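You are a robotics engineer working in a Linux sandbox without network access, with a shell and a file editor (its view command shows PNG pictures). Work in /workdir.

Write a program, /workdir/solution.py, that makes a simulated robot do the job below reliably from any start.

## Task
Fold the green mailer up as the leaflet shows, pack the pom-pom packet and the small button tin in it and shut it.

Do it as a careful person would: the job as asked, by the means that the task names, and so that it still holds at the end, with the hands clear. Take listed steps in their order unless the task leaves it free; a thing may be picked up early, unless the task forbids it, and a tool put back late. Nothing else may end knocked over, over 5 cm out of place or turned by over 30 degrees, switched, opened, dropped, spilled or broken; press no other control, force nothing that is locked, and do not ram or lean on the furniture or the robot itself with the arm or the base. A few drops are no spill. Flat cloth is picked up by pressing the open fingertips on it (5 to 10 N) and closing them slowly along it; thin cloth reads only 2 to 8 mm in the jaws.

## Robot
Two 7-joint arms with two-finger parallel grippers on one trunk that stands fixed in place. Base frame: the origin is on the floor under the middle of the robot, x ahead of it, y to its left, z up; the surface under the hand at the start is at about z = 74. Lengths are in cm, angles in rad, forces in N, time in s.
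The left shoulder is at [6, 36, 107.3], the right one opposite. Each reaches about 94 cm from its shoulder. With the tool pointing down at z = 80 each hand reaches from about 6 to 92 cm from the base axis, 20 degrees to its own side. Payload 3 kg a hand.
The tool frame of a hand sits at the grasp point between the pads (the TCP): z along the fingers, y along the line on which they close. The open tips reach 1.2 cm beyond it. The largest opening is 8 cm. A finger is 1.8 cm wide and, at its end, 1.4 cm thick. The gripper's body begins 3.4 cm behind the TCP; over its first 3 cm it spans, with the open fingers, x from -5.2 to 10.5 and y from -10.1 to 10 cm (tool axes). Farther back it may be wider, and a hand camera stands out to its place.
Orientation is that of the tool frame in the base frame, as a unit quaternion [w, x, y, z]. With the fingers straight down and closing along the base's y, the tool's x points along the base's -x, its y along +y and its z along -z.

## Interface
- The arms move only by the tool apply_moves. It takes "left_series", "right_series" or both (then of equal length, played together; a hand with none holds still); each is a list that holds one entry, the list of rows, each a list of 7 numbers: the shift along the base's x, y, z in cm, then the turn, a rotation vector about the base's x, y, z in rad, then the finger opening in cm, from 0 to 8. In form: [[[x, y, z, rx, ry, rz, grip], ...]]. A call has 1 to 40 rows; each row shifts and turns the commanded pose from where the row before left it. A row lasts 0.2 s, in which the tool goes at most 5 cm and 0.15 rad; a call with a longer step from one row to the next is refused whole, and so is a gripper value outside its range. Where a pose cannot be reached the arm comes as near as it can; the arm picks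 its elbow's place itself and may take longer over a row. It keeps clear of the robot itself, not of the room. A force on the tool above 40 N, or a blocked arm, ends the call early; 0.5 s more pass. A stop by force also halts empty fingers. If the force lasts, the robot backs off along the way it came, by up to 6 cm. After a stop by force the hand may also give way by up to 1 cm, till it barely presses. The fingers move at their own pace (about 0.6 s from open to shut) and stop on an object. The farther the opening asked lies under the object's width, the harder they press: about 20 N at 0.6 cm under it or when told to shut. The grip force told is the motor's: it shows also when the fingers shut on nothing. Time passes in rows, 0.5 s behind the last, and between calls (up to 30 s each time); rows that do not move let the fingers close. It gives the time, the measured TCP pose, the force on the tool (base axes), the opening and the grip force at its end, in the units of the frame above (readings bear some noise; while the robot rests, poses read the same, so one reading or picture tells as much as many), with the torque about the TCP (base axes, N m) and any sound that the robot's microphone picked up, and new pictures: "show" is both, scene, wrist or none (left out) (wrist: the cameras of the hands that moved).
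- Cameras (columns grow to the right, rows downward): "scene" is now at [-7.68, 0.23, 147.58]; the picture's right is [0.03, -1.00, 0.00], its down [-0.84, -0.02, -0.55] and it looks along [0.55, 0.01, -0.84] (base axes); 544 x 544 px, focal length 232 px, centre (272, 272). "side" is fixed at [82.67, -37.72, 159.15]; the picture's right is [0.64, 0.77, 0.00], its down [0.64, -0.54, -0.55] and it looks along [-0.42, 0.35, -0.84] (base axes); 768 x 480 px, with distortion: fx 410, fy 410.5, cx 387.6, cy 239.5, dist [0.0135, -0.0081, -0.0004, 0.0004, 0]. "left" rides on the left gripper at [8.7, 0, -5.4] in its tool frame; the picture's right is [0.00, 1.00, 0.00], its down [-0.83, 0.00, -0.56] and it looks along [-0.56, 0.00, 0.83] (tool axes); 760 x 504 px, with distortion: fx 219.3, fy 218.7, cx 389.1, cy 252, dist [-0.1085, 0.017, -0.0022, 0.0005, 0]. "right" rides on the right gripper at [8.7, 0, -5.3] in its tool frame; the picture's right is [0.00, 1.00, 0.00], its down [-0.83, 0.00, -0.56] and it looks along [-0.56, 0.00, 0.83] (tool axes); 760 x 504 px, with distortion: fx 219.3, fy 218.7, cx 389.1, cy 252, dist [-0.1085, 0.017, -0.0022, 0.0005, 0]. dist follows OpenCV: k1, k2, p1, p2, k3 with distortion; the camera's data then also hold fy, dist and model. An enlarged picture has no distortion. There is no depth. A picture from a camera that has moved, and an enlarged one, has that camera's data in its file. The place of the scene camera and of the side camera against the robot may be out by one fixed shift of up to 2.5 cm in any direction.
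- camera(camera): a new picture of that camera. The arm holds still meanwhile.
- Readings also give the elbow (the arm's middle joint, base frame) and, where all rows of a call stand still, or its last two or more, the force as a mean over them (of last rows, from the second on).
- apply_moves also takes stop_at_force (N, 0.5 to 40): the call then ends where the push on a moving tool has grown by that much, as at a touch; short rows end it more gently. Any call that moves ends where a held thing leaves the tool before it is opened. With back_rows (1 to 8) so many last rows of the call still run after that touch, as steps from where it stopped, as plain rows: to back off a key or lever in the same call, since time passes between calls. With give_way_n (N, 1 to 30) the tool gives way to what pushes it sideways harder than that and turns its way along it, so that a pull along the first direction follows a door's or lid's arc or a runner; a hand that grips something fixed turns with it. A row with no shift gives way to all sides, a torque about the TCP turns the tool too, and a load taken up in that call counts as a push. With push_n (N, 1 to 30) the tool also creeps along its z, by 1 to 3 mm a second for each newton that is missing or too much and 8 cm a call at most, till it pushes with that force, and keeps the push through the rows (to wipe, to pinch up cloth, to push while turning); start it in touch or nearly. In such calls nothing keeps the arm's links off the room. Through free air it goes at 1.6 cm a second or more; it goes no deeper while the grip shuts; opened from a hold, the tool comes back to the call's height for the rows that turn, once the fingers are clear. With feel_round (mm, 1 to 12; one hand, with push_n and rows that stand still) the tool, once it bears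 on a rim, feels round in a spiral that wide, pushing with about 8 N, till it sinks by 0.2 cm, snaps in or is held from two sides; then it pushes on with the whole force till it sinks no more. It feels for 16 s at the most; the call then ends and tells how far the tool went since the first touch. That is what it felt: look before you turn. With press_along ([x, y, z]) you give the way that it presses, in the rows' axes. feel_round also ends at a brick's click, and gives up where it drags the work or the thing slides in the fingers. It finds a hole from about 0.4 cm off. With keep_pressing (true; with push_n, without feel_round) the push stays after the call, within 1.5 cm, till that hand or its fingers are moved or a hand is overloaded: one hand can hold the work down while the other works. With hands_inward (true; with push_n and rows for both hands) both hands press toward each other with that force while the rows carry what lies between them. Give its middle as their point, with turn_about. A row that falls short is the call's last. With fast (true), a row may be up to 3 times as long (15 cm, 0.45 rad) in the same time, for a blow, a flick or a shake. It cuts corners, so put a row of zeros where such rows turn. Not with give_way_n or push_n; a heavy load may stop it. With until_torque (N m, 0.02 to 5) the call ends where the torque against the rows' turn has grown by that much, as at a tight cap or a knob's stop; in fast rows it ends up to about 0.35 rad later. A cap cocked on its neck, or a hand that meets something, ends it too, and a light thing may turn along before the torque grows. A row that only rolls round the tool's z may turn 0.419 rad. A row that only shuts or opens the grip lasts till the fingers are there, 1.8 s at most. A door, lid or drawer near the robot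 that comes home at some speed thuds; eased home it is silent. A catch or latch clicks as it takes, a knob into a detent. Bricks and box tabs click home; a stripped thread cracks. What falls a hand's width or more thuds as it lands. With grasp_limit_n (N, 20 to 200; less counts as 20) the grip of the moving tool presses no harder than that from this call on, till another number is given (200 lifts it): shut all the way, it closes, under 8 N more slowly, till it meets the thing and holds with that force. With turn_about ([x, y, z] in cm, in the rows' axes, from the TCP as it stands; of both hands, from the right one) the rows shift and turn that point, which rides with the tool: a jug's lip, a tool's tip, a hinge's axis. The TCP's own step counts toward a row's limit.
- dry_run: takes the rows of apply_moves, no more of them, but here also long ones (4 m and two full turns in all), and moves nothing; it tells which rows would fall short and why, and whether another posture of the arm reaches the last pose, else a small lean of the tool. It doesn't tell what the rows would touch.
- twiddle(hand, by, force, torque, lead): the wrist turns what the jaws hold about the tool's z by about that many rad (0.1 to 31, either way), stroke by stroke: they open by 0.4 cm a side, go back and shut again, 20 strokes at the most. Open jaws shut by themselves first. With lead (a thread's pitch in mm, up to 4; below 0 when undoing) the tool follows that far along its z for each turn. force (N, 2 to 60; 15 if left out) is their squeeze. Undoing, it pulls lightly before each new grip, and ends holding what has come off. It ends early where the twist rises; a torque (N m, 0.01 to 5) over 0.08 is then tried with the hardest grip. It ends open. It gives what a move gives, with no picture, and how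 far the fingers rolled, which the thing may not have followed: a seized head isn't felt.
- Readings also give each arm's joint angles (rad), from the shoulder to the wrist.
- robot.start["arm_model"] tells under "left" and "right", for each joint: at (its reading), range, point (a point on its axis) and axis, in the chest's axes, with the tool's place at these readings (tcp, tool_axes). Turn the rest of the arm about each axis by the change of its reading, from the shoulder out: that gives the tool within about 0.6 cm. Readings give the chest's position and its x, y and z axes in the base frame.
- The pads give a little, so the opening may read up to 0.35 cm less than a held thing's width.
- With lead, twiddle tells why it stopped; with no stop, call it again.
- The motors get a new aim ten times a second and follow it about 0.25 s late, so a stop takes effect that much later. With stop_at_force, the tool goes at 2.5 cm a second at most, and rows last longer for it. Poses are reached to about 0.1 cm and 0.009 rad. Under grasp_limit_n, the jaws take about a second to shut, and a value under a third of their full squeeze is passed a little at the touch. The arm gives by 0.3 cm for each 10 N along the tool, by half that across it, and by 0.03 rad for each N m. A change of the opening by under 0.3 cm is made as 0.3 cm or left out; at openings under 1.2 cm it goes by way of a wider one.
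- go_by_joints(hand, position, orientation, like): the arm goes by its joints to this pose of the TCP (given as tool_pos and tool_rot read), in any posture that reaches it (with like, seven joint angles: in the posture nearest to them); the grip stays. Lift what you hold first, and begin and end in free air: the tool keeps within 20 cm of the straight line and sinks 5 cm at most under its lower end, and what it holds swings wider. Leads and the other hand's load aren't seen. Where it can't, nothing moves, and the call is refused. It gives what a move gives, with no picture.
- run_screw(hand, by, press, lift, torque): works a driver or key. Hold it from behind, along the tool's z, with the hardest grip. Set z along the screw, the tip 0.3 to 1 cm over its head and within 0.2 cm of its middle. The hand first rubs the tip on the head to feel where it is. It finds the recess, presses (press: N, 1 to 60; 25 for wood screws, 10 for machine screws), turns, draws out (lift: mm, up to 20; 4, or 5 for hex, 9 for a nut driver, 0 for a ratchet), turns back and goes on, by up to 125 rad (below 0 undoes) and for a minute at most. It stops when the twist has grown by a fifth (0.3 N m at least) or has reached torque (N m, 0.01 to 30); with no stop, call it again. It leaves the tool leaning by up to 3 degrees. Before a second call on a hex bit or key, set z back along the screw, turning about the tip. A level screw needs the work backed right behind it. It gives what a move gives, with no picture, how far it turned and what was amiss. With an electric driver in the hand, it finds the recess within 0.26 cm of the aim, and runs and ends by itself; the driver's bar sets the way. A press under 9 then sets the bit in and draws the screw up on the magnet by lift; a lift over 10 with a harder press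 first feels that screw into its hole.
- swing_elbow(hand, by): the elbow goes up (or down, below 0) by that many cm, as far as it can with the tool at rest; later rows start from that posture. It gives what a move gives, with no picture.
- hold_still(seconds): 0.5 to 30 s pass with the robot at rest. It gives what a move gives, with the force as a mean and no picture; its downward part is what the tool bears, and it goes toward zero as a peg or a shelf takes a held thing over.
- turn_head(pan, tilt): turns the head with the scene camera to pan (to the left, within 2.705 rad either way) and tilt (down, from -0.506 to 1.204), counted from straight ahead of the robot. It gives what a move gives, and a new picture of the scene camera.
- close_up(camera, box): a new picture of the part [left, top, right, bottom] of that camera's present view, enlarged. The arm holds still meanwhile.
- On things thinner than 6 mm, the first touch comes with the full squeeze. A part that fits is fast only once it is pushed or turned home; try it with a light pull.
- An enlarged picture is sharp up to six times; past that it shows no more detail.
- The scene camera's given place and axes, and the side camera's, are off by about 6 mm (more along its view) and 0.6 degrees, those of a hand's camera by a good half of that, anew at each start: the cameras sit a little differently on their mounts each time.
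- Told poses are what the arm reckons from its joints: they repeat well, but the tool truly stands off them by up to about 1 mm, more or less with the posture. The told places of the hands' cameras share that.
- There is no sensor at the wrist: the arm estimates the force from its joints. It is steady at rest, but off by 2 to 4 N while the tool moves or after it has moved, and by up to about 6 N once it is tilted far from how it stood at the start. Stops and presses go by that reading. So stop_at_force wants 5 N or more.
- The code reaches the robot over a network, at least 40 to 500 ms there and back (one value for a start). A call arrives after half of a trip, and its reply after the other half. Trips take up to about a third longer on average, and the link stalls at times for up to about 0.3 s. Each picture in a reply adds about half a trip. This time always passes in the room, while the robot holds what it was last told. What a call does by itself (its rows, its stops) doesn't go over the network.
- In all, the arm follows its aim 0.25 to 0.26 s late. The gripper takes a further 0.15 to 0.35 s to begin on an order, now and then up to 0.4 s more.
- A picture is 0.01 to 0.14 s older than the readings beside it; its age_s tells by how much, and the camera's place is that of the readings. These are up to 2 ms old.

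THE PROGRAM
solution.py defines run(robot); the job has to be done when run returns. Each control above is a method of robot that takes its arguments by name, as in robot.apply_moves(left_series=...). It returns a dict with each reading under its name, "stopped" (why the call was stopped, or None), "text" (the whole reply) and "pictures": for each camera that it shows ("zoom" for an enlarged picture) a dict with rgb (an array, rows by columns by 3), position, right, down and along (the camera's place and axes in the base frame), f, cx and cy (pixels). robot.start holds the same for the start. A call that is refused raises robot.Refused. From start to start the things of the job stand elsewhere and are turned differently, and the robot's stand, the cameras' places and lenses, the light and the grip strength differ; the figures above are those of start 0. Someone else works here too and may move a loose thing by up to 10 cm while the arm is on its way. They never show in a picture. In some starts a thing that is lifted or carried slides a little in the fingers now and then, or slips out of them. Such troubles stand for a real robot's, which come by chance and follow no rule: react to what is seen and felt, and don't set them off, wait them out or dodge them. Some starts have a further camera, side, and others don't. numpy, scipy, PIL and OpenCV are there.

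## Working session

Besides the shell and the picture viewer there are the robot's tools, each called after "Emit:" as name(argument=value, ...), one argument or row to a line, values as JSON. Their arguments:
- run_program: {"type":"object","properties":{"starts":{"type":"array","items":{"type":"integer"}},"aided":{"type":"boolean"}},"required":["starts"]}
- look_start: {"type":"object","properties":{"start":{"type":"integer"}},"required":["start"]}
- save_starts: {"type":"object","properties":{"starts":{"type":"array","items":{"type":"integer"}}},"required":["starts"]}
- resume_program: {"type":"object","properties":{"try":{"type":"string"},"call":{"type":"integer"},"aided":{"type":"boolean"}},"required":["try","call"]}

Start 0 reads:
time_s: 0.0
left_tool_pos: [54.39, 24.84, 102.4]
left_tool_rot: [0.0, -0.001, 1.0, 0.0]
left_contact_force: [0.0, 0.0, 0.0]
left_ft_torque: [0.0, 0.0, 0.0]
left_opening: 7.99
left_grip_force: 0.1
left_joint angles: [0.131, -0.096, 0.094, 2.309, 0.012, 0.929, 0.22]
left_elbow: [11.01, 34.61, 139.51]
right_tool_pos: [56.07, -21.61, 100.24]
right_tool_rot: [0.0, -0.001, 1.0, 0.001]
right_contact_force: [0.0, 0.0, 0.0]
right_ft_torque: [0.0, 0.0, 0.0]
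right_opening: 7.99
right_grip_force: 0.1
right_joint angles: [0.178, 0.003, 0.101, 2.255, 0.002, 0.883, 0.278]
right_elbow: [14.01, -33.69, 138.9]
chest position: [-0.02, -0.01, 107.32]
chest axes: [[1.0, 0.0004, 0.0], [-0.0004, 1.0, 0.0], [0.0, 0.0, 1.0]]
head pan, tilt: [0.026, 0.99]
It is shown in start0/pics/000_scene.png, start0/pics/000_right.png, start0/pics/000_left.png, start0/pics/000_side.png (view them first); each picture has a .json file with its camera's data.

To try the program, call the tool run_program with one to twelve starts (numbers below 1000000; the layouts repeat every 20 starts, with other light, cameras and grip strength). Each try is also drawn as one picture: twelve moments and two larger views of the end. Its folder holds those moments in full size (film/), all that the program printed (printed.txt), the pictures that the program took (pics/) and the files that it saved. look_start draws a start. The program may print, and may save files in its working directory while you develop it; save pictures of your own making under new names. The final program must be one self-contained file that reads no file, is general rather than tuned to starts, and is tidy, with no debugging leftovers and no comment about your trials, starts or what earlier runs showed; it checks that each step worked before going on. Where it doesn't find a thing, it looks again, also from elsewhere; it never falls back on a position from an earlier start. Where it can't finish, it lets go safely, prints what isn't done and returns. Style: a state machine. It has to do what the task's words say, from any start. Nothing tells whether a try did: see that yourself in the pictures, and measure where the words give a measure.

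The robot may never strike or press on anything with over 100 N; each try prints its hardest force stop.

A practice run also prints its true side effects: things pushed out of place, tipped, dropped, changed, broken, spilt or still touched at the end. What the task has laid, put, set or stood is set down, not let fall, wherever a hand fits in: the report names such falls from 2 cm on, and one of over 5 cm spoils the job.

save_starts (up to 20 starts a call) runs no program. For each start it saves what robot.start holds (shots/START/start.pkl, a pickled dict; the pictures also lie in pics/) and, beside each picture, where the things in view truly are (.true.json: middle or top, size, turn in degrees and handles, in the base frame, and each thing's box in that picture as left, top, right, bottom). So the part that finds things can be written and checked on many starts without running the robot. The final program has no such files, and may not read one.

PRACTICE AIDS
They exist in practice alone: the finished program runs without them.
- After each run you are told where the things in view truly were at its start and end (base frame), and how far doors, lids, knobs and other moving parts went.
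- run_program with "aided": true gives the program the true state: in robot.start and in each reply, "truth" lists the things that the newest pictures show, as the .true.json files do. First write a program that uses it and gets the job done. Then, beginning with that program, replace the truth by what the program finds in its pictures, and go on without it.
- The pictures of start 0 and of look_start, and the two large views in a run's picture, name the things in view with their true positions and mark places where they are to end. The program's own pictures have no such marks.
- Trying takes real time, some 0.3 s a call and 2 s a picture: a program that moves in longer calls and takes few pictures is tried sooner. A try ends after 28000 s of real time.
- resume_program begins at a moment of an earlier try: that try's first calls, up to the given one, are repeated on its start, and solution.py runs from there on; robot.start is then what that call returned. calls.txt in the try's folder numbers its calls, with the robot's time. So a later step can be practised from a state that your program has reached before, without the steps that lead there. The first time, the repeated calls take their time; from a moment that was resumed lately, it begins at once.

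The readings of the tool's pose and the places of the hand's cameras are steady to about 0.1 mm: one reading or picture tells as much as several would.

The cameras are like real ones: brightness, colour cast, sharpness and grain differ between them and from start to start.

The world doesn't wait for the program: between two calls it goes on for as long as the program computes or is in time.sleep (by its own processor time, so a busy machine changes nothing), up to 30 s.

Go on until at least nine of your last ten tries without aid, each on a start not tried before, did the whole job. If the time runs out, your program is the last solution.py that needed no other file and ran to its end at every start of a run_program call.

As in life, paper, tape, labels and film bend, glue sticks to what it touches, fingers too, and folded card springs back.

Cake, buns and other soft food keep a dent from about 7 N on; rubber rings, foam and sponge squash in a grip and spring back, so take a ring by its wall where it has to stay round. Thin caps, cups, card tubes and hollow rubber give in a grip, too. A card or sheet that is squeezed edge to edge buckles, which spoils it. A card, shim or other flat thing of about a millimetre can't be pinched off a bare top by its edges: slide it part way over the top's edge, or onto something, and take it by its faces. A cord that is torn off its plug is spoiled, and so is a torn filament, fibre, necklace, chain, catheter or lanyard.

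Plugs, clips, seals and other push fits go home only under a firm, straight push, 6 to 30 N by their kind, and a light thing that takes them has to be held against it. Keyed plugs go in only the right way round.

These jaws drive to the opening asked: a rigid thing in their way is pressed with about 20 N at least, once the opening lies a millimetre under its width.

```bash
cd /workdir; ls -laR . | head -50; nproc; free -g; python3 -c "import sys, cv2, numpy, scipy; print(sys.version, cv2.__version__, numpy.__version__, scipy.__version__)"; for f in start0/pics/*.json; do echo $f; cat $f; echo; done
```

```text
.:
total 16
drwxr-xr-x  4 agent agent 4096 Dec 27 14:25 .
drwxr-xr-x 22 root  root  4096 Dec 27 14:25 ..
drwxr-xr-x  2 agent agent 4096 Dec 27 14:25 pics
drwxr-xr-x  3 agent agent 4096 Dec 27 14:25 start0

./pics:
total 8
drwxr-xr-x 2 agent agent 4096 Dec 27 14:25 .
drwxr-xr-x 4 agent agent 4096 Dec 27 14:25 ..

./start0:
total 12
drwxr-xr-x 3 agent agent 4096 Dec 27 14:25 .
drwxr-xr-x 4 agent agent 4096 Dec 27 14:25 ..
drwxr-xr-x 2 agent agent 4096 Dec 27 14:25 pics

./start0/pics:
total 1996
drwxr-xr-x 2 agent agent   4096 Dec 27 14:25 .
drwxr-xr-x 3 agent agent   4096 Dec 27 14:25 ..
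-rw-r--r-- 1 agent agent    271 Jan  1  1970 000_left.json
-rw-r--r-- 1 agent agent 541118 Jan  1  1970 000_left.png
-rw-r--r-- 1 agent agent    271 Jan  1  1970 000_right.json
-rw-r--r-- 1 agent agent 525741 Jan  1  1970 000_right.png
-rw-r--r-- 1 agent agent    195 Jan  1  1970 000_scene.json
-rw-r--r-- 1 agent agent 391121 Jan  1  1970 000_scene.png
-rw-r--r-- 1 agent agent    272 Jan  1  1970 000_side.json
-rw-r--r-- 1 agent agent 549937 Jan  1  1970 000_side.png
2
               total        used        free      shared  buff/cache   available
Mem:               3           0           3           0           0           3
Swap:              0           0           0
3.13.15 (main, Aug  5 2026, 12:25:43) [GCC 15.3.0] 4.12.0 2.3.5 1.16.1
start0/pics/000_left.json
{"position": [45.71, 24.89, 107.74], "right": [-0.0007, 1.0, 0.0011], "down": [0.8277, 0.0001, 0.5612], "along": [0.5612, 0.0013, -0.8277], "f": 219.3, "cx": 389.1, "cy": 252.0, "fy": 218.7, "dist": [-0.1085, 0.017, -0.0022, 0.0005, 0], "model": "radial", "age_s": 0.027}
start0/pics/000_right.json
{"position": [47.5, -21.77, 105.51], "right": [-0.0012, 1.0, 0.0034], "down": [0.8273, -0.0009, 0.5617], "along": [0.5617, 0.0035, -0.8273], "f": 219.3, "cx": 389.1, "cy": 252.0, "fy": 218.7, "dist": [-0.1085, 0.017, -0.0022, 0.0005, 0], "model": "radial", "age_s": 0.04}
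start0/pics/000_scene.json
{"position": [-7.68, 0.23, 147.58], "right": [0.0269, -0.9996, 0.0], "down": [-0.8354, -0.0225, -0.5491], "along": [0.5489, 0.0148, -0.8357], "f": 232.1, "cx": 272.0, "cy": 272.0, "age_s": 0.049}
start0/pics/000_side.json
{"position": [82.67, -37.72, 159.15], "right": [0.6425, 0.7663, 0.0], "down": [0.6403, -0.5368, -0.5494], "along": [-0.421, 0.353, -0.8356], "f": 410.0, "cx": 387.6, "cy": 239.5, "fy": 410.5, "dist": [0.0135, -0.0081, -0.0004, 0.0004, 0], "model": "radial", "age_s": 0.04}
```

View /workdir/start0/pics/000_scene.png

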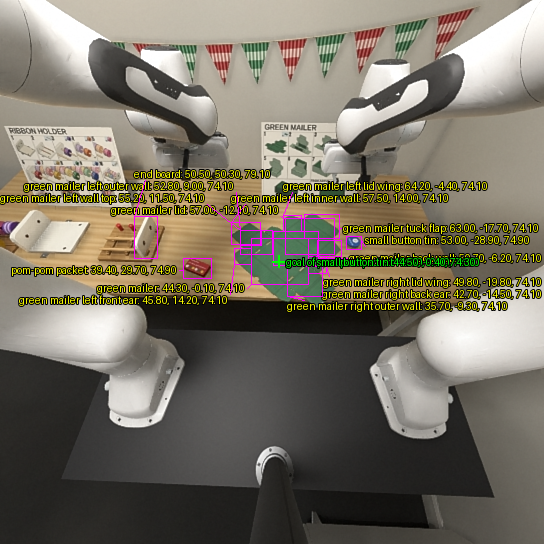

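View /workdir/start0/pics/000_right.png

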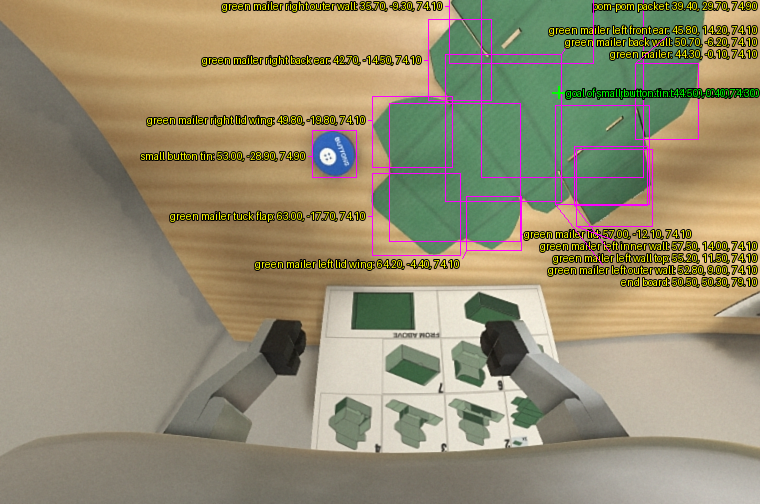

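View /workdir/start0/pics/000_left.png

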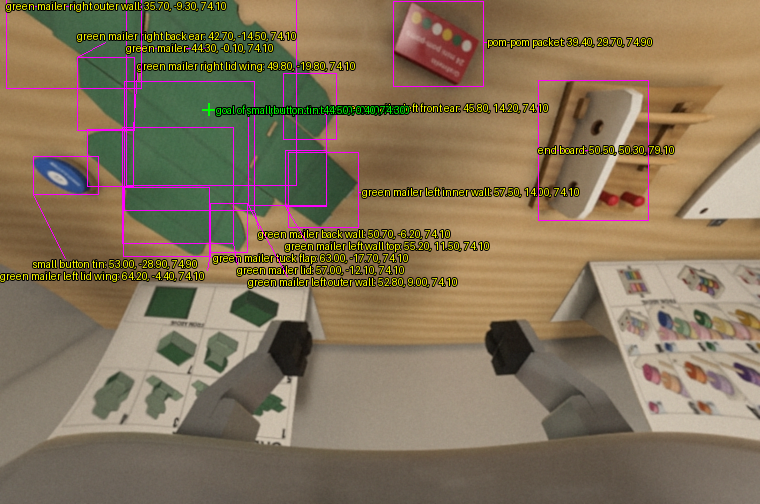

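View /workdir/start0/pics/000_side.png

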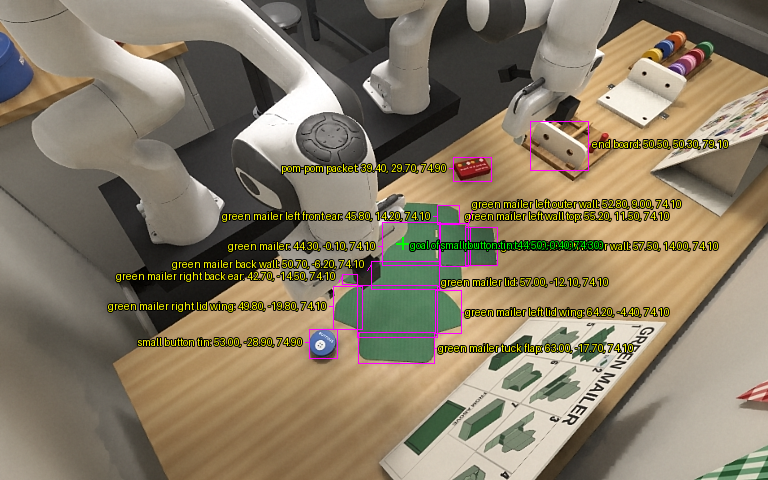

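Emit:
save_starts(
  starts=[0,1,2,3,4,5,6,7,8,9,10,11,12,13,14,15,16,17,18,19],
)

```text
shots/0: start.pkl, pics/000_scene.true.json, pics/000_right.true.json, pics/000_left.true.json, pics/000_side.true.json
shots/1: start.pkl, pics/000_scene.true.json, pics/000_right.true.json, pics/000_left.true.json, pics/000_side.true.json
shots/2: start.pkl, pics/000_scene.true.json, pics/000_right.true.json, pics/000_left.true.json, pics/000_side.true.json
shots/3: start.pkl, pics/000_scene.true.json, pics/000_right.true.json, pics/000_left.true.json, pics/000_side.true.json
shots/4: start.pkl, pics/000_scene.true.json, pics/000_right.true.json, pics/000_left.true.json, pics/000_side.true.json
shots/5: start.pkl, pics/000_scene.true.json, pics/000_right.true.json, pics/000_left.true.json, pics/000_side.true.json
shots/6: start.pkl, pics/000_scene.true.json, pics/000_right.true.json, pics/000_left.true.json, pics/000_side.true.json
shots/7: start.pkl, pics/000_scene.true.json, pics/000_right.true.json, pics/000_left.true.json, pics/000_side.true.json
shots/8: start.pkl, pics/000_scene.true.json, pics/000_right.true.json, pics/000_left.true.json, pics/000_side.true.json
shots/9: start.pkl, pics/000_scene.true.json, pics/000_right.true.json, pics/000_left.true.json, pics/000_side.true.json
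shots/10: start.pkl, pics/000_scene.true.json, pics/000_right.true.json, pics/000_left.true.json, pics/000_side.true.json
shots/11: start.pkl, pics/000_scene.true.json, pics/000_right.true.json, pics/000_left.true.json, pics/000_side.true.json
shots/12: start.pkl, pics/000_scene.true.json, pics/000_right.true.json, pics/000_left.true.json, pics/000_side.true.json
shots/13: start.pkl, pics/000_scene.true.json, pics/000_right.true.json, pics/000_left.true.json, pics/000_side.true.json
shots/14: start.pkl, pics/000_scene.true.json, pics/000_right.true.json, pics/000_left.true.json, pics/000_side.true.json
shots/15: start.pkl, pics/000_scene.true.json, pics/000_right.true.json, pics/000_left.true.json, pics/000_side.true.json
shots/16: start.pkl, pics/000_scene.true.json, pics/000_right.true.json, pics/000_left.true.json, pics/000_side.true.json
shots/17: start.pkl, pics/000_scene.true.json, pics/000_right.true.json, pics/000_left.true.json, pics/000_side.true.json
shots/18: start.pkl, pics/000_scene.true.json, pics/000_right.true.json, pics/000_left.true.json, pics/000_side.true.json
shots/19: start.pkl, pics/000_scene.true.json, pics/000_right.true.json, pics/000_left.true.json, pics/000_side.true.json
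```

```bash
cd /workdir; ls shots/0 shots/0/pics; cat shots/0/pics/000_side.true.json; echo; python3 - <<'E'
import pickle
s=pickle.load(open('shots/0/start.pkl','rb'))
for k,v in s.items():
    if k=='pictures':
        for c,p in v.items(): print(c,{a:(b if a!='rgb' else b.shape) for a,b in p.items()})
    else: print(k,repr(v))
E
pip list 2>/dev/null
```

```text
shots/0:
pics
start.pkl

shots/0/pics:
000_left.json
000_left.png
000_left.true.json
000_right.json
000_right.png
000_right.true.json
000_scene.json
000_scene.png
000_scene.true.json
000_side.json
000_side.png
000_side.true.json
{"time_s": 0.0, "things": [{"name": "green mailer", "centre": [44.3, -0.1, 74.1], "size": [18.6, 11.3, 0.3], "yaw": -133.0, "tilt": 0, "foot_top_z": [74.0, 74.3], "box": [382, 222, 440, 265]}, {"name": "pom-pom packet", "centre": [39.4, 29.7, 74.9], "size": [8.5, 4.8, 1.9], "yaw": -112.0, "tilt": 0, "foot_top_z": [74.0, 75.9], "box": [453, 157, 491, 181]}, {"name": "green mailer inside", "top": [44.5, -0.4, 74.3], "size": [14.2, 8.6], "yaw": -133.0}, {"name": "small button tin", "centre": [53.0, -28.9, 74.9], "size": [5.3, 5.3, 1.9], "yaw": 17.0, "tilt": 0, "foot_top_z": [74.0, 75.9], "box": [309, 329, 337, 358]}, {"name": "green mailer right lid wing", "centre": [49.8, -19.8, 74.1], "handles": [[49.1, -22.2, 74.1]], "moves": "turns", "axis": [-0.73, 0.68, 0.0], "pivot": [51.2, -18.0, 74.1], "now": 0.0, "shut_open": [90.0, 0.0], "box": [333, 286, 362, 329]}, {"name": "green mailer tuck flap", "centre": [63.0, -17.7, 74.1], "handles": [[64.5, -19.1, 74.1]], "moves": "turns", "axis": [-0.68, -0.73, 0.0], "pivot": [61.0, -15.8, 74.1], "now": -0.0, "shut_open": [90.0, 0.0], "box": [358, 332, 434, 363]}, {"name": "green mailer lid", "centre": [57.0, -12.1, 74.1], "moves": "turns", "axis":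 [-0.68, -0.73, 0.0], "pivot": [53.0, -8.3, 74.1], "now": -0.0, "shut_open": [90.0, 0.0], "box": [357, 285, 437, 337]}, {"name": "green mailer right back ear", "centre": [42.7, -14.5, 74.1], "handles": [[41.1, -15.6, 74.1]], "moves": "turns", "axis": [-0.73, 0.68, 0.0], "pivot": [44.6, -12.8, 74.1], "now": 0.0, "shut_open": [90.0, 0.0], "box": [342, 274, 357, 284]}, {"name": "green mailer left inner wall", "centre": [57.5, 14.0, 74.1], "handles": [[59.1, 15.7, 74.1]], "moves": "turns", "axis": [0.73, -0.68, 0.0], "pivot": [55.4, 11.7, 74.1], "now": 0.0, "shut_open": [90.0, 0.0], "box": [468, 227, 497, 265]}, {"name": "green mailer back wall", "centre": [50.7, -6.2, 74.1], "moves": "turns", "axis": [-0.68, -0.73, 0.0], "pivot": [48.4, -4.0, 74.1], "now": -0.0, "shut_open": [90.0, 0.0], "box": [371, 261, 439, 289]}, {"name": "green mailer left wall top", "centre": [55.2, 11.5, 74.1], "moves": "turns", "axis": [0.73, -0.68, 0.0], "pivot": [54.9, 11.2, 74.1], "now": 0.0, "shut_open": [90.0, 0.0], "box": [465, 227, 470, 265]}, {"name": "green mailer left front ear", "centre": [45.8, 14.2, 74.1], "handles": [[47.4, 15.3, 74.1]], "moves": "turns", "axis": [0.73, -0.68, 0.0], "pivot": [43.9, 12.5, 74.1], "now": -0.0, "shut_open": [90.0, 0.0], "box": [437, 205, 459, 224]}, {"name": "green mailer left lid wing", "centre": [64.2, -4.4, 74.1], "handles": [[66.6, -3.6, 74.1]], "moves": "turns", "axis": [0.73, -0.68, 0.0], "pivot": [62.5, -6.0, 74.1], "now": 0.0, "shut_open": [90.0, 0.0], "box": [435, 290, 461, 333]}, {"name": "green mailer left outer wall", "centre": [52.8, 9.0, 74.1], "moves": "turns", "axis": [0.73, -0.68, 0.0], "pivot": [50.6, 6.7, 74.1], "now": -0.0, "shut_open": [90.0, 0.0], "box": [439, 223, 468, 266]}, {"name": "end board", "centre": [50.5, 50.3, 79.1], "size":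 [1.2, 15.6, 7.2], "yaw": -90.0, "tilt": 0, "foot_top_z": [75.5, 82.7], "box": [530, 121, 588, 170]}, {"name": "green mailer right outer wall", "centre": [35.7, -9.3, 74.1], "moves": "turns", "axis": [-0.73, 0.68, 0.0], "pivot": [37.9, -7.0, 74.1], "now": -0.0, "shut_open": [90.0, 0.0]}]}
stopped None
text 'time_s: 0.0\nleft_tool_pos: [54.39, 24.84, 102.4]\nleft_tool_rot: [0.0, -0.001, 1.0, 0.0]\nleft_contact_force: [0.0, 0.0, 0.0]\nleft_ft_torque: [0.0, 0.0, 0.0]\nleft_opening: 7.99\nleft_grip_force: 0.1\nleft_joint angles: [0.131, -0.096, 0.094, 2.309, 0.012, 0.929, 0.22]\nleft_elbow: [11.01, 34.61, 139.51]\nright_tool_pos: [56.07, -21.61, 100.24]\nright_tool_rot: [0.0, -0.001, 1.0, 0.001]\nright_contact_force: [0.0, 0.0, 0.0]\nright_ft_torque: [0.0, 0.0, 0.0]\nright_opening: 7.99\nright_grip_force: 0.1\nright_joint angles: [0.178, 0.003, 0.101, 2.255, 0.002, 0.883, 0.278]\nright_elbow: [14.01, -33.69, 138.9]\nchest position: [-0.02, -0.01, 107.32]\nchest axes: [[1.0, 0.0004, 0.0], [-0.0004, 1.0, 0.0], [0.0, 0.0, 1.0]]\nhead pan, tilt: [0.026, 0.99]'
time_s 0.0
left_tool_pos [54.39, 24.84, 102.4]
left_tool_rot [0.0, -0.001, 1.0, 0.0]
left_contact_force [0.0, 0.0, 0.0]
left_ft_torque [0.0, 0.0, 0.0]
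left_opening 7.99
left_grip_force 0.1
left_joint angles [0.131, -0.096, 0.094, 2.309, 0.012, 0.929, 0.22]
left_elbow [11.01, 34.61, 139.51]
right_tool_pos [56.07, -21.61, 100.24]
right_tool_rot [0.0, -0.001, 1.0, 0.001]
right_contact_force [0.0, 0.0, 0.0]
right_ft_torque [0.0, 0.0, 0.0]
right_opening 7.99
right_grip_force 0.1
right_joint angles [0.178, 0.003, 0.101, 2.255, 0.002, 0.883, 0.278]
right_elbow [14.01, -33.69, 138.9]
chest position [-0.02, -0.01, 107.32]
chest axes [[1.0, 0.0004, 0.0], [-0.0004, 1.0, 0.0], [0.0, 0.0, 1.0]]
head pan, tilt [0.026, 0.99]
scene {'position': array([ -7.68,   0.23, 147.58]), 'right': array([ 0.0269, -0.9996,  0.    ]), 'down': array([-0.8354, -0.0225, -0.5491]), 'along': array([ 0.5489,  0.0148, -0.8357]), 'f': 232.1, 'cx': 272.0, 'cy': 272.0, 'age_s': 0.049, 'rgb': (544, 544, 3)}
right {'position': array([ 47.5 , -21.77, 105.51]), 'right': array([-0.0012,  1.    ,  0.0034]), 'down': array([ 0.8273, -0.0009,  0.5617]), 'along': array([ 0.5617,  0.0035, -0.8273]), 'f': 219.3, 'cx': 389.1, 'cy': 252.0, 'fy': 218.7, 'dist': array([-0.1085,  0.017 , -0.0022,  0.0005,  0.    ]), 'model': 'radial', 'age_s': 0.04, 'rgb': (504, 760, 3)}
left {'position': array([ 45.71,  24.89, 107.74]), 'right': array([-7.0e-04,  1.0e+00,  1.1e-03]), 'down': array([8.277e-01, 1.000e-04, 5.612e-01]), 'along': array([ 0.5612,  0.0013, -0.8277]), 'f': 219.3, 'cx': 389.1, 'cy': 252.0, 'fy': 218.7, 'dist': array([-0.1085,  0.017 , -0.0022,  0.0005,  0.    ]), 'model': 'radial', 'age_s': 0.027, 'rgb': (504, 760, 3)}
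side {'position': array([ 82.67, -37.72, 159.15]), 'right': array([0.6425, 0.7663, 0.    ]), 'down': array([ 0.6403, -0.5368, -0.5494]), 'along': array([-0.421 ,  0.353 , -0.8356]), 'f': 410.0, 'cx': 387.6, 'cy': 239.5, 'fy': 410.5, 'dist': array([ 0.0135, -0.0081, -0.0004,  0.0004,  0.    ]), 'model': 'radial', 'age_s': 0.04, 'rgb': (480, 768, 3)}
arm_model {'left': {'at': [0.13107, -0.09547, 0.09495, 2.30925, 0.01152, 0.92764, 0.21921], 'range': [[-2.86234, 2.86234], [-1.72788, 1.72788], [-2.86234, 2.86234], [0.10472, 3.03687], [-2.86234, 2.86234], [-0.57596, 3.12414], [-3.64774, 2.07694]], 'point': [[6.0, 36.0, 0.0], [6.0, 36.0, 0.0], [3.01, 36.39, 31.46], [11.02, 34.55, 32.24], [45.82, 26.72, 15.81], [45.82, 26.72, 15.81], [54.41, 24.81, 5.1]], 'axis': [[0.0, 0.0, -1.0], [0.1306, 0.9914, 0.0], [0.0945, -0.0125, -0.9954], [0.2236, 0.9746, 0.009], [-0.781, 0.1736, 0.5999], [0.2169, 0.9762, -0.0002], [0.0002, 0.0001, 1.0]], 'slides': [False, False, False, False, False, False, False], 'tcp': [54.4, 24.81, -4.9], 'tool_axes': [[-1.0, -0.0006, 0.0002], [-0.0006, 1.0, -0.0001], [-0.0002, -0.0001, -1.0]]}, 'right': {'at': [0.17855, 0.00297, 0.10071, 2.25444, 0.00192, 0.88296, 0.27681], 'range': [[-2.86234, 2.86234], [-1.72788, 1.72788], [-2.86234, 2.86234], [0.10472, 3.03687], [-2.86234, 2.86234], [-0.57596, 3.12414], [-3.64774, 2.07694]], 'point': [[6.0, -36.0, 0.0], [6.0, -36.0, 0.0], [6.09, -35.98, 31.6], [14.02, -33.71, 31.58], [47.59, -24.08, 13.61], [47.59, -24.08, 13.61], [56.06, -21.64, 2.93]], 'axis': [[0.0, 0.0, 1.0], [-0.1776, 0.9841, 0.0], [0.0029, 0.0005, 1.0], [-0.2757, 0.9613, 0.0003], [0.7434, 0.2134, -0.6339], [-0.2745, 0.9616, 0.0018], [0.0006, 0.0021, -1.0]], 'slides': [False, False, False, False, False, False, False], 'tcp': [56.07, -21.62, -7.07], 'tool_axes':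 [[-1.0, -0.0011, -0.0006], [-0.0011, 1.0, 0.0021], [0.0006, 0.0021, -1.0]]}}
```

```bash
cd /workdir; python3 - <<'E'
import json,glob,pickle
import numpy as np, cv2
ims=[]
for s in range(20):
    T={}
    for f in glob.glob(f'shots/{s}/pics/*.true.json'):
        for t in json.load(open(f))['things']: T[t['name']]=t
    st=pickle.load(open(f'shots/{s}/start.pkl','rb'))
    print(s, st['left_tool_pos'], st['right_tool_pos'], st['chest position'], list(st['pictures']))
    for n,t in T.items():
        if 'moves' in t and 'green' in n: continue
        print('   ',n,t.get('centre',t.get('top')),t.get('size'),t.get('yaw'))
    ims.append(st['pictures']['scene']['rgb'][90:340,:,::-1])
rows=[np.hstack(ims[i:i+3]+[np.zeros_like(ims[0])]*(3-len(ims[i:i+3]))) for i in range(0,20,3)]
cv2.imwrite('/tmp/all.png',np.vstack(rows))
E
```

```text
0 [54.39, 24.84, 102.4] [56.07, -21.61, 100.24] [-0.02, -0.01, 107.32] ['scene', 'right', 'left', 'side']
    green mailer [44.3, -0.1, 74.1] [18.6, 11.3, 0.3] -133.0
    pom-pom packet [39.4, 29.7, 74.9] [8.5, 4.8, 1.9] -112.0
    green mailer inside [44.5, -0.4, 74.3] [14.2, 8.6] -133.0
    small button tin [53.0, -28.9, 74.9] [5.3, 5.3, 1.9] 17.0
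    end board [50.5, 50.3, 79.1] [1.2, 15.6, 7.2] -90.0
1 [45.01, 32.4, 99.96] [56.17, -13.09, 101.75] [-0.01, -0.0, 107.3] ['scene', 'right', 'left', 'side']
    green mailer [39.3, 3.2, 74.1] [18.6, 11.3, 0.3] -61.0
    pom-pom packet [45.2, 46.1, 74.9] [8.5, 4.8, 1.9] -170.0
    green mailer inside [39.7, 3.4, 74.3] [14.2, 8.6] -61.0
    small button tin [37.2, -24.9, 74.9] [5.3, 5.3, 1.9] 80.0
2 [54.28, 32.15, 102.57] [54.93, -15.18, 100.32] [-0.02, -0.0, 107.31] ['scene', 'right', 'left', 'side']
    green mailer [49.3, 6.8, 74.1] [18.6, 11.3, 0.3] -38.0
    pom-pom packet [41.4, 33.7, 74.9] [8.5, 4.8, 1.9] 85.0
    green mailer inside [49.5, 7.1, 74.3] [14.2, 8.6] -38.0
    small button tin [42.7, -17.1, 74.9] [5.3, 5.3, 1.9] -135.0
3 [42.7, 38.8, 97.87] [48.14, -5.91, 97.71] [0.01, -0.0, 107.29] ['scene', 'right', 'left', 'side']
    green mailer [49.6, 15.6, 74.1] [18.6, 11.3, 0.3] -44.0
    pom-pom packet [50.7, 44.8, 74.9] [8.5, 4.8, 1.9] 9.0
    green mailer inside [49.8, 15.9, 74.3] [14.2, 8.6] -44.0
    small button tin [55.6, -27.8, 74.9] [5.3, 5.3, 1.9] 137.0
    end board [50.5, 60.3, 79.1] [1.2, 15.6, 7.2] -90.0
4 [57.03, 30.99, 98.25] [57.93, -26.85, 104.32] [-0.0, -0.01, 107.3] ['scene', 'right', 'left', 'side']
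    green mailer [62.1, 2.3, 74.1] [18.6, 11.3, 0.3] 54.0
    pom-pom packet [64.1, 29.1, 74.9] [8.5, 4.8, 1.9] -32.0
    green mailer inside [61.8, 2.5, 74.3] [14.2, 8.6] 54.0
    small button tin [64.0, -24.5, 74.9] [5.3, 5.3, 1.9] -9.0
    end board [65.5, 50.3, 79.1] [1.2, 15.6, 7.2] -90.0
5 [60.6, 27.47, 103.24] [53.23, -20.35, 107.93] [0.0, -0.01, 107.29] ['scene', 'right', 'left', 'side']
    green mailer [50.7, 2.2, 74.1] [18.6, 11.3, 0.3] -99.0
    pom-pom packet [71.7, 39.3, 74.9] [8.5, 4.8, 1.9] -65.0
    green mailer inside [51.1, 2.1, 74.3] [14.2, 8.6] -99.0
    small button tin [50.3, -29.6, 74.9] [5.3, 5.3, 1.9] 24.0
    end board [60.5, 55.3, 79.1] [1.2, 15.6, 7.2] -90.0
6 [51.14, 17.08, 106.12] [50.11, -31.19, 101.34] [0.01, 0.01, 107.3] ['scene', 'right', 'left', 'side']
    green mailer [51.9, -11.8, 74.1] [18.6, 11.3, 0.3] -9.0
    pom-pom packet [61.2, 23.8, 74.9] [8.5, 4.8, 1.9] 44.0
    green mailer inside [51.9, -11.4, 74.3] [14.2, 8.6] -9.0
    small button tin [44.7, -28.2, 74.9] [5.3, 5.3, 1.9] -164.0
7 [48.15, 31.44, 100.49] [62.26, -14.48, 102.92] [-0.0, -0.01, 107.3] ['scene', 'right', 'left', 'side']
    green mailer [49.4, 13.0, 74.1] [18.6, 11.3, 0.3] -161.0
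    pom-pom packet [46.5, 32.6, 74.9] [8.5, 4.8, 1.9] 130.0
    green mailer inside [49.6, 12.6, 74.3] [14.2, 8.6] -161.0
    small button tin [39.8, -18.2, 74.9] [5.3, 5.3, 1.9] -161.0
    mailer leaflet [84.3, 5.6, 87.3] [42.0, 19.3, 26.5] -98.0
8 [58.95, 29.29, 102.06] [52.23, -13.97, 101.26] [-0.0, 0.01, 107.31] ['scene', 'right', 'left', 'side']
    green mailer [52.5, 4.2, 74.1] [18.6, 11.3, 0.3] -27.0
    pom-pom packet [54.8, 38.3, 74.9] [8.5, 4.8, 1.9] -125.0
    green mailer inside [52.7, 4.6, 74.3] [14.2, 8.6] -27.0
    small button tin [45.7, -21.4, 74.9] [5.3, 5.3, 1.9] 88.0
9 [48.1, 6.32, 100.51] [55.54, -42.02, 99.77] [0.0, 0.0, 107.31] ['scene', 'right', 'left', 'side']
    green mailer [48.4, -9.8, 74.1] [18.6, 11.3, 0.3] -79.0
    pom-pom packet [52.4, 18.7, 74.9] [8.5, 4.8, 1.9] -60.0
    green mailer inside [48.8, -9.8, 74.3] [14.2, 8.6] -79.0
    small button tin [42.3, -33.6, 74.9] [5.3, 5.3, 1.9] -32.0
10 [54.43, 30.75, 98.26] [59.34, -18.96, 101.44] [-0.01, -0.0, 107.29] ['scene', 'right', 'left', 'side']
    green mailer [47.2, 4.4, 74.1] [18.6, 11.3, 0.3] 148.0
    pom-pom packet [38.6, 41.7, 74.9] [8.5, 4.8, 1.9] -117.0
    green mailer inside [47.0, 4.1, 74.3] [14.2, 8.6] 148.0
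    small button tin [56.1, -21.8, 74.9] [5.3, 5.3, 1.9] 111.0
    end board [50.5, 55.3, 79.1] [1.2, 15.6, 7.2] -90.0
11 [54.57, 25.39, 103.95] [67.58, -18.02, 106.0] [0.01, -0.01, 107.3] ['scene', 'right', 'left', 'side']
    green mailer [48.3, 3.5, 74.1] [18.6, 11.3, 0.3] -98.0
    pom-pom packet [54.3, 44.6, 74.9] [8.5, 4.8, 1.9] 39.0
    green mailer inside [48.7, 3.4, 74.3] [14.2, 8.6] -98.0
    small button tin [53.1, -24.8, 74.9] [5.3, 5.3, 1.9] -66.0
12 [59.03, 32.2, 99.87] [56.71, -21.57, 105.21] [0.0, 0.0, 107.3] ['scene', 'right', 'left', 'side']
    green mailer [35.2, 4.0, 74.1] [18.6, 11.3, 0.3] -106.0
    pom-pom packet [42.8, 40.3, 74.9] [8.5, 4.8, 1.9] -169.0
    green mailer inside [35.6, 3.9, 74.3] [14.2, 8.6] -106.0
    small button tin [31.2, -28.9, 74.9] [5.3, 5.3, 1.9] -120.0
    end board [45.5, 55.3, 79.1] [1.2, 15.6, 7.2] -90.0
    mailer leaflet [79.6, 10.0, 87.3] [42.0, 19.3, 26.5] -85.0
    locking pin [51.3, 63.7, 76.6] [1.8, 1.8, 4.3] -90.0
13 [51.45, 25.95, 100.7] [60.7, -28.81, 100.42] [-0.0, -0.0, 107.31] ['scene', 'right', 'left', 'side']
    green mailer [41.0, 3.8, 74.1] [18.6, 11.3, 0.3] -109.0
    pom-pom packet [35.8, 29.3, 74.9] [8.5, 4.8, 1.9] 108.0
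    green mailer inside [41.4, 3.7, 74.3] [14.2, 8.6] -109.0
    small button tin [37.2, -32.4, 74.9] [5.3, 5.3, 1.9] -41.0
    end board [45.5, 55.3, 79.1] [1.2, 15.6, 7.2] -90.0
14 [58.21, 32.52, 101.43] [50.49, -23.85, 107.45] [0.0, -0.01, 107.29] ['scene', 'right', 'left', 'side']
    green mailer [41.5, 1.4, 74.1] [18.6, 11.3, 0.3] -90.0
    pom-pom packet [45.9, 38.7, 74.9] [8.5, 4.8, 1.9] 144.0
    green mailer inside [41.9, 1.4, 74.3] [14.2, 8.6] -90.0
    small button tin [38.8, -35.1, 74.9] [5.3, 5.3, 1.9] -34.0
    end board [45.5, 55.3, 79.1] [1.2, 15.6, 7.2] -90.0
15 [60.53, 27.69, 97.34] [52.71, -26.27, 104.83] [0.01, 0.01, 107.32] ['scene', 'right', 'left', 'side']
    green mailer [48.0, -5.0, 74.1] [18.6, 11.3, 0.3] -71.0
    pom-pom packet [48.7, 37.9, 74.9] [8.5, 4.8, 1.9] 66.0
    green mailer inside [48.4, -4.8, 74.3] [14.2, 8.6] -71.0
    small button tin [53.1, -38.1, 74.9] [5.3, 5.3, 1.9] -72.0
    end board [55.5, 50.3, 79.1] [1.2, 15.6, 7.2] -90.0
16 [61.21, 26.7, 105.21] [62.07, -27.47, 107.64] [-0.02, 0.01, 107.31] ['scene', 'right', 'left', 'side']
    green mailer [53.7, -4.0, 74.1] [18.6, 11.3, 0.3] -144.0
    pom-pom packet [56.2, 21.6, 74.9] [8.5, 4.8, 1.9] -4.0
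    green mailer inside [54.0, -4.3, 74.3] [14.2, 8.6] -144.0
    small button tin [46.4, -27.8, 74.9] [5.3, 5.3, 1.9] -144.0
    end board [60.5, 55.3, 79.1] [1.2, 15.6, 7.2] -90.0
17 [64.8, 21.28, 97.62] [47.27, -30.94, 106.98] [0.0, -0.0, 107.28] ['scene', 'right', 'left', 'side']
    green mailer [45.9, -4.6, 74.1] [18.6, 11.3, 0.3] -89.0
    pom-pom packet [43.1, 25.4, 74.9] [8.5, 4.8, 1.9] 20.0
    green mailer inside [46.3, -4.6, 74.3] [14.2, 8.6] -89.0
    small button tin [46.8, -37.0, 74.9] [5.3, 5.3, 1.9] -46.0
    mailer leaflet [86.0, 0.5, 87.3] [42.0, 19.3, 26.5] -91.0
    end board [50.5, 45.3, 79.1] [1.2, 15.6, 7.2] -90.0
18 [58.17, 27.67, 100.03] [58.71, -25.17, 106.56] [-0.01, 0.01, 107.3] ['scene', 'right', 'left', 'side']
    green mailer [49.8, 8.2, 74.1] [18.6, 11.3, 0.3] -87.0
    pom-pom packet [60.0, 35.6, 74.9] [8.5, 4.8, 1.9] -105.0
    green mailer inside [50.2, 8.2, 74.3] [14.2, 8.6] -87.0
    small button tin [48.8, -37.9, 74.9] [5.3, 5.3, 1.9] 73.0
    end board [55.5, 55.3, 79.1] [1.2, 15.6, 7.2] -90.0
19 [53.02, 26.55, 101.78] [67.71, -15.81, 101.56] [0.01, 0.0, 107.3] ['scene', 'right', 'left', 'side']
    green mailer [63.3, 7.1, 74.1] [18.6, 11.3, 0.3] 125.0
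    pom-pom packet [65.0, 31.4, 74.9] [8.5, 4.8, 1.9] -134.0
    green mailer inside [63.0, 6.9, 74.3] [14.2, 8.6] 125.0
    small button tin [57.2, -29.2, 74.9] [5.3, 5.3, 1.9] 42.0
    end board [60.5, 45.3, 79.1] [1.2, 15.6, 7.2] -90.0
    mailer leaflet [94.6, -11.3, 87.3] [42.0, 19.3, 26.5] -94.0
```

View /tmp/all.png

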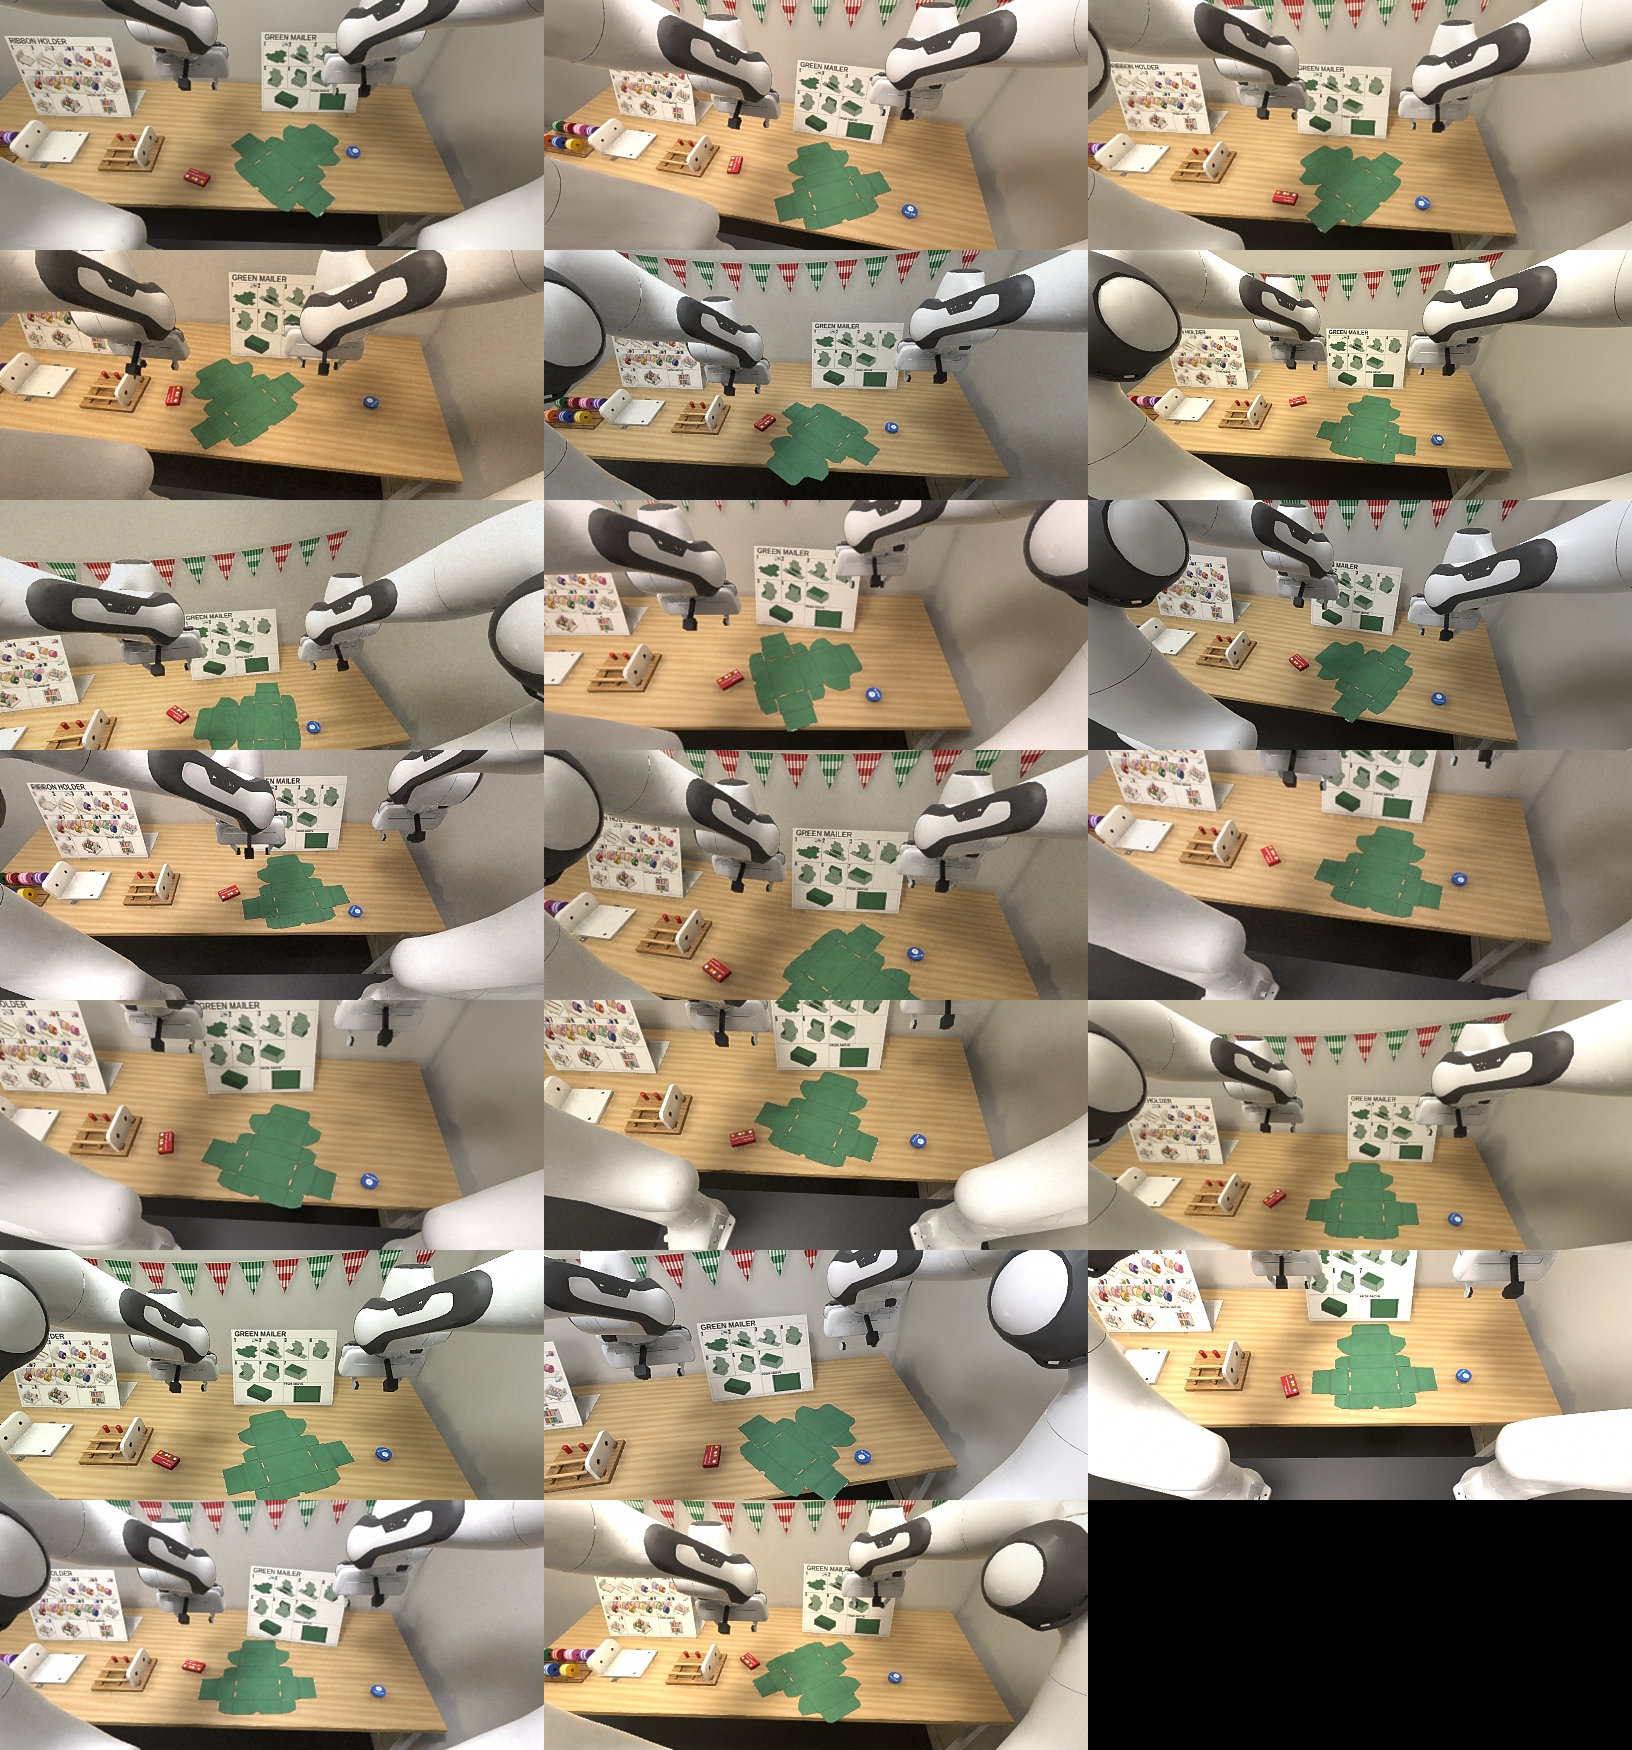

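```bash
cd /workdir; cat > solution.py <<'E'
import numpy as np, pickle
def run(robot):
    print(robot.start.get('truth'))
    r=robot.apply_moves(left_series=[[[-1,2.5,0.5,0,0,0,8]]*10], right_series=[[[-1,-2.5,0.5,0,0,0,8]]*10], show='both')
    print(r['text'])
    r=robot.camera(camera='scene')
    p=r['pictures']['scene']
    def proj(P):
        d=np.array(P)-p['position']
        return p['cx']+p['f']*d@p['right']/(d@p['along']), p['cy']+p['f']*d@p['down']/(d@p['along'])
    def box(P,h):
        u,v=proj(P); return [int(u-h),int(v-h),int(u+h),int(v+h)]
    for P,h in (([82,0,87],65),([82,10,92],30),([82,-10,92],30),([80,10,82],30),([80,-10,82],30),([55,-4.6,74],75),([46,8,74],35),([46,-17,74],35),([64,-4.6,74],35)):
        r=robot.close_up(camera='scene',box=box(P,h))
        print(r['text'], r['pictures']['zoom']['rgb'].shape)
E
```

```text
(no output)
```

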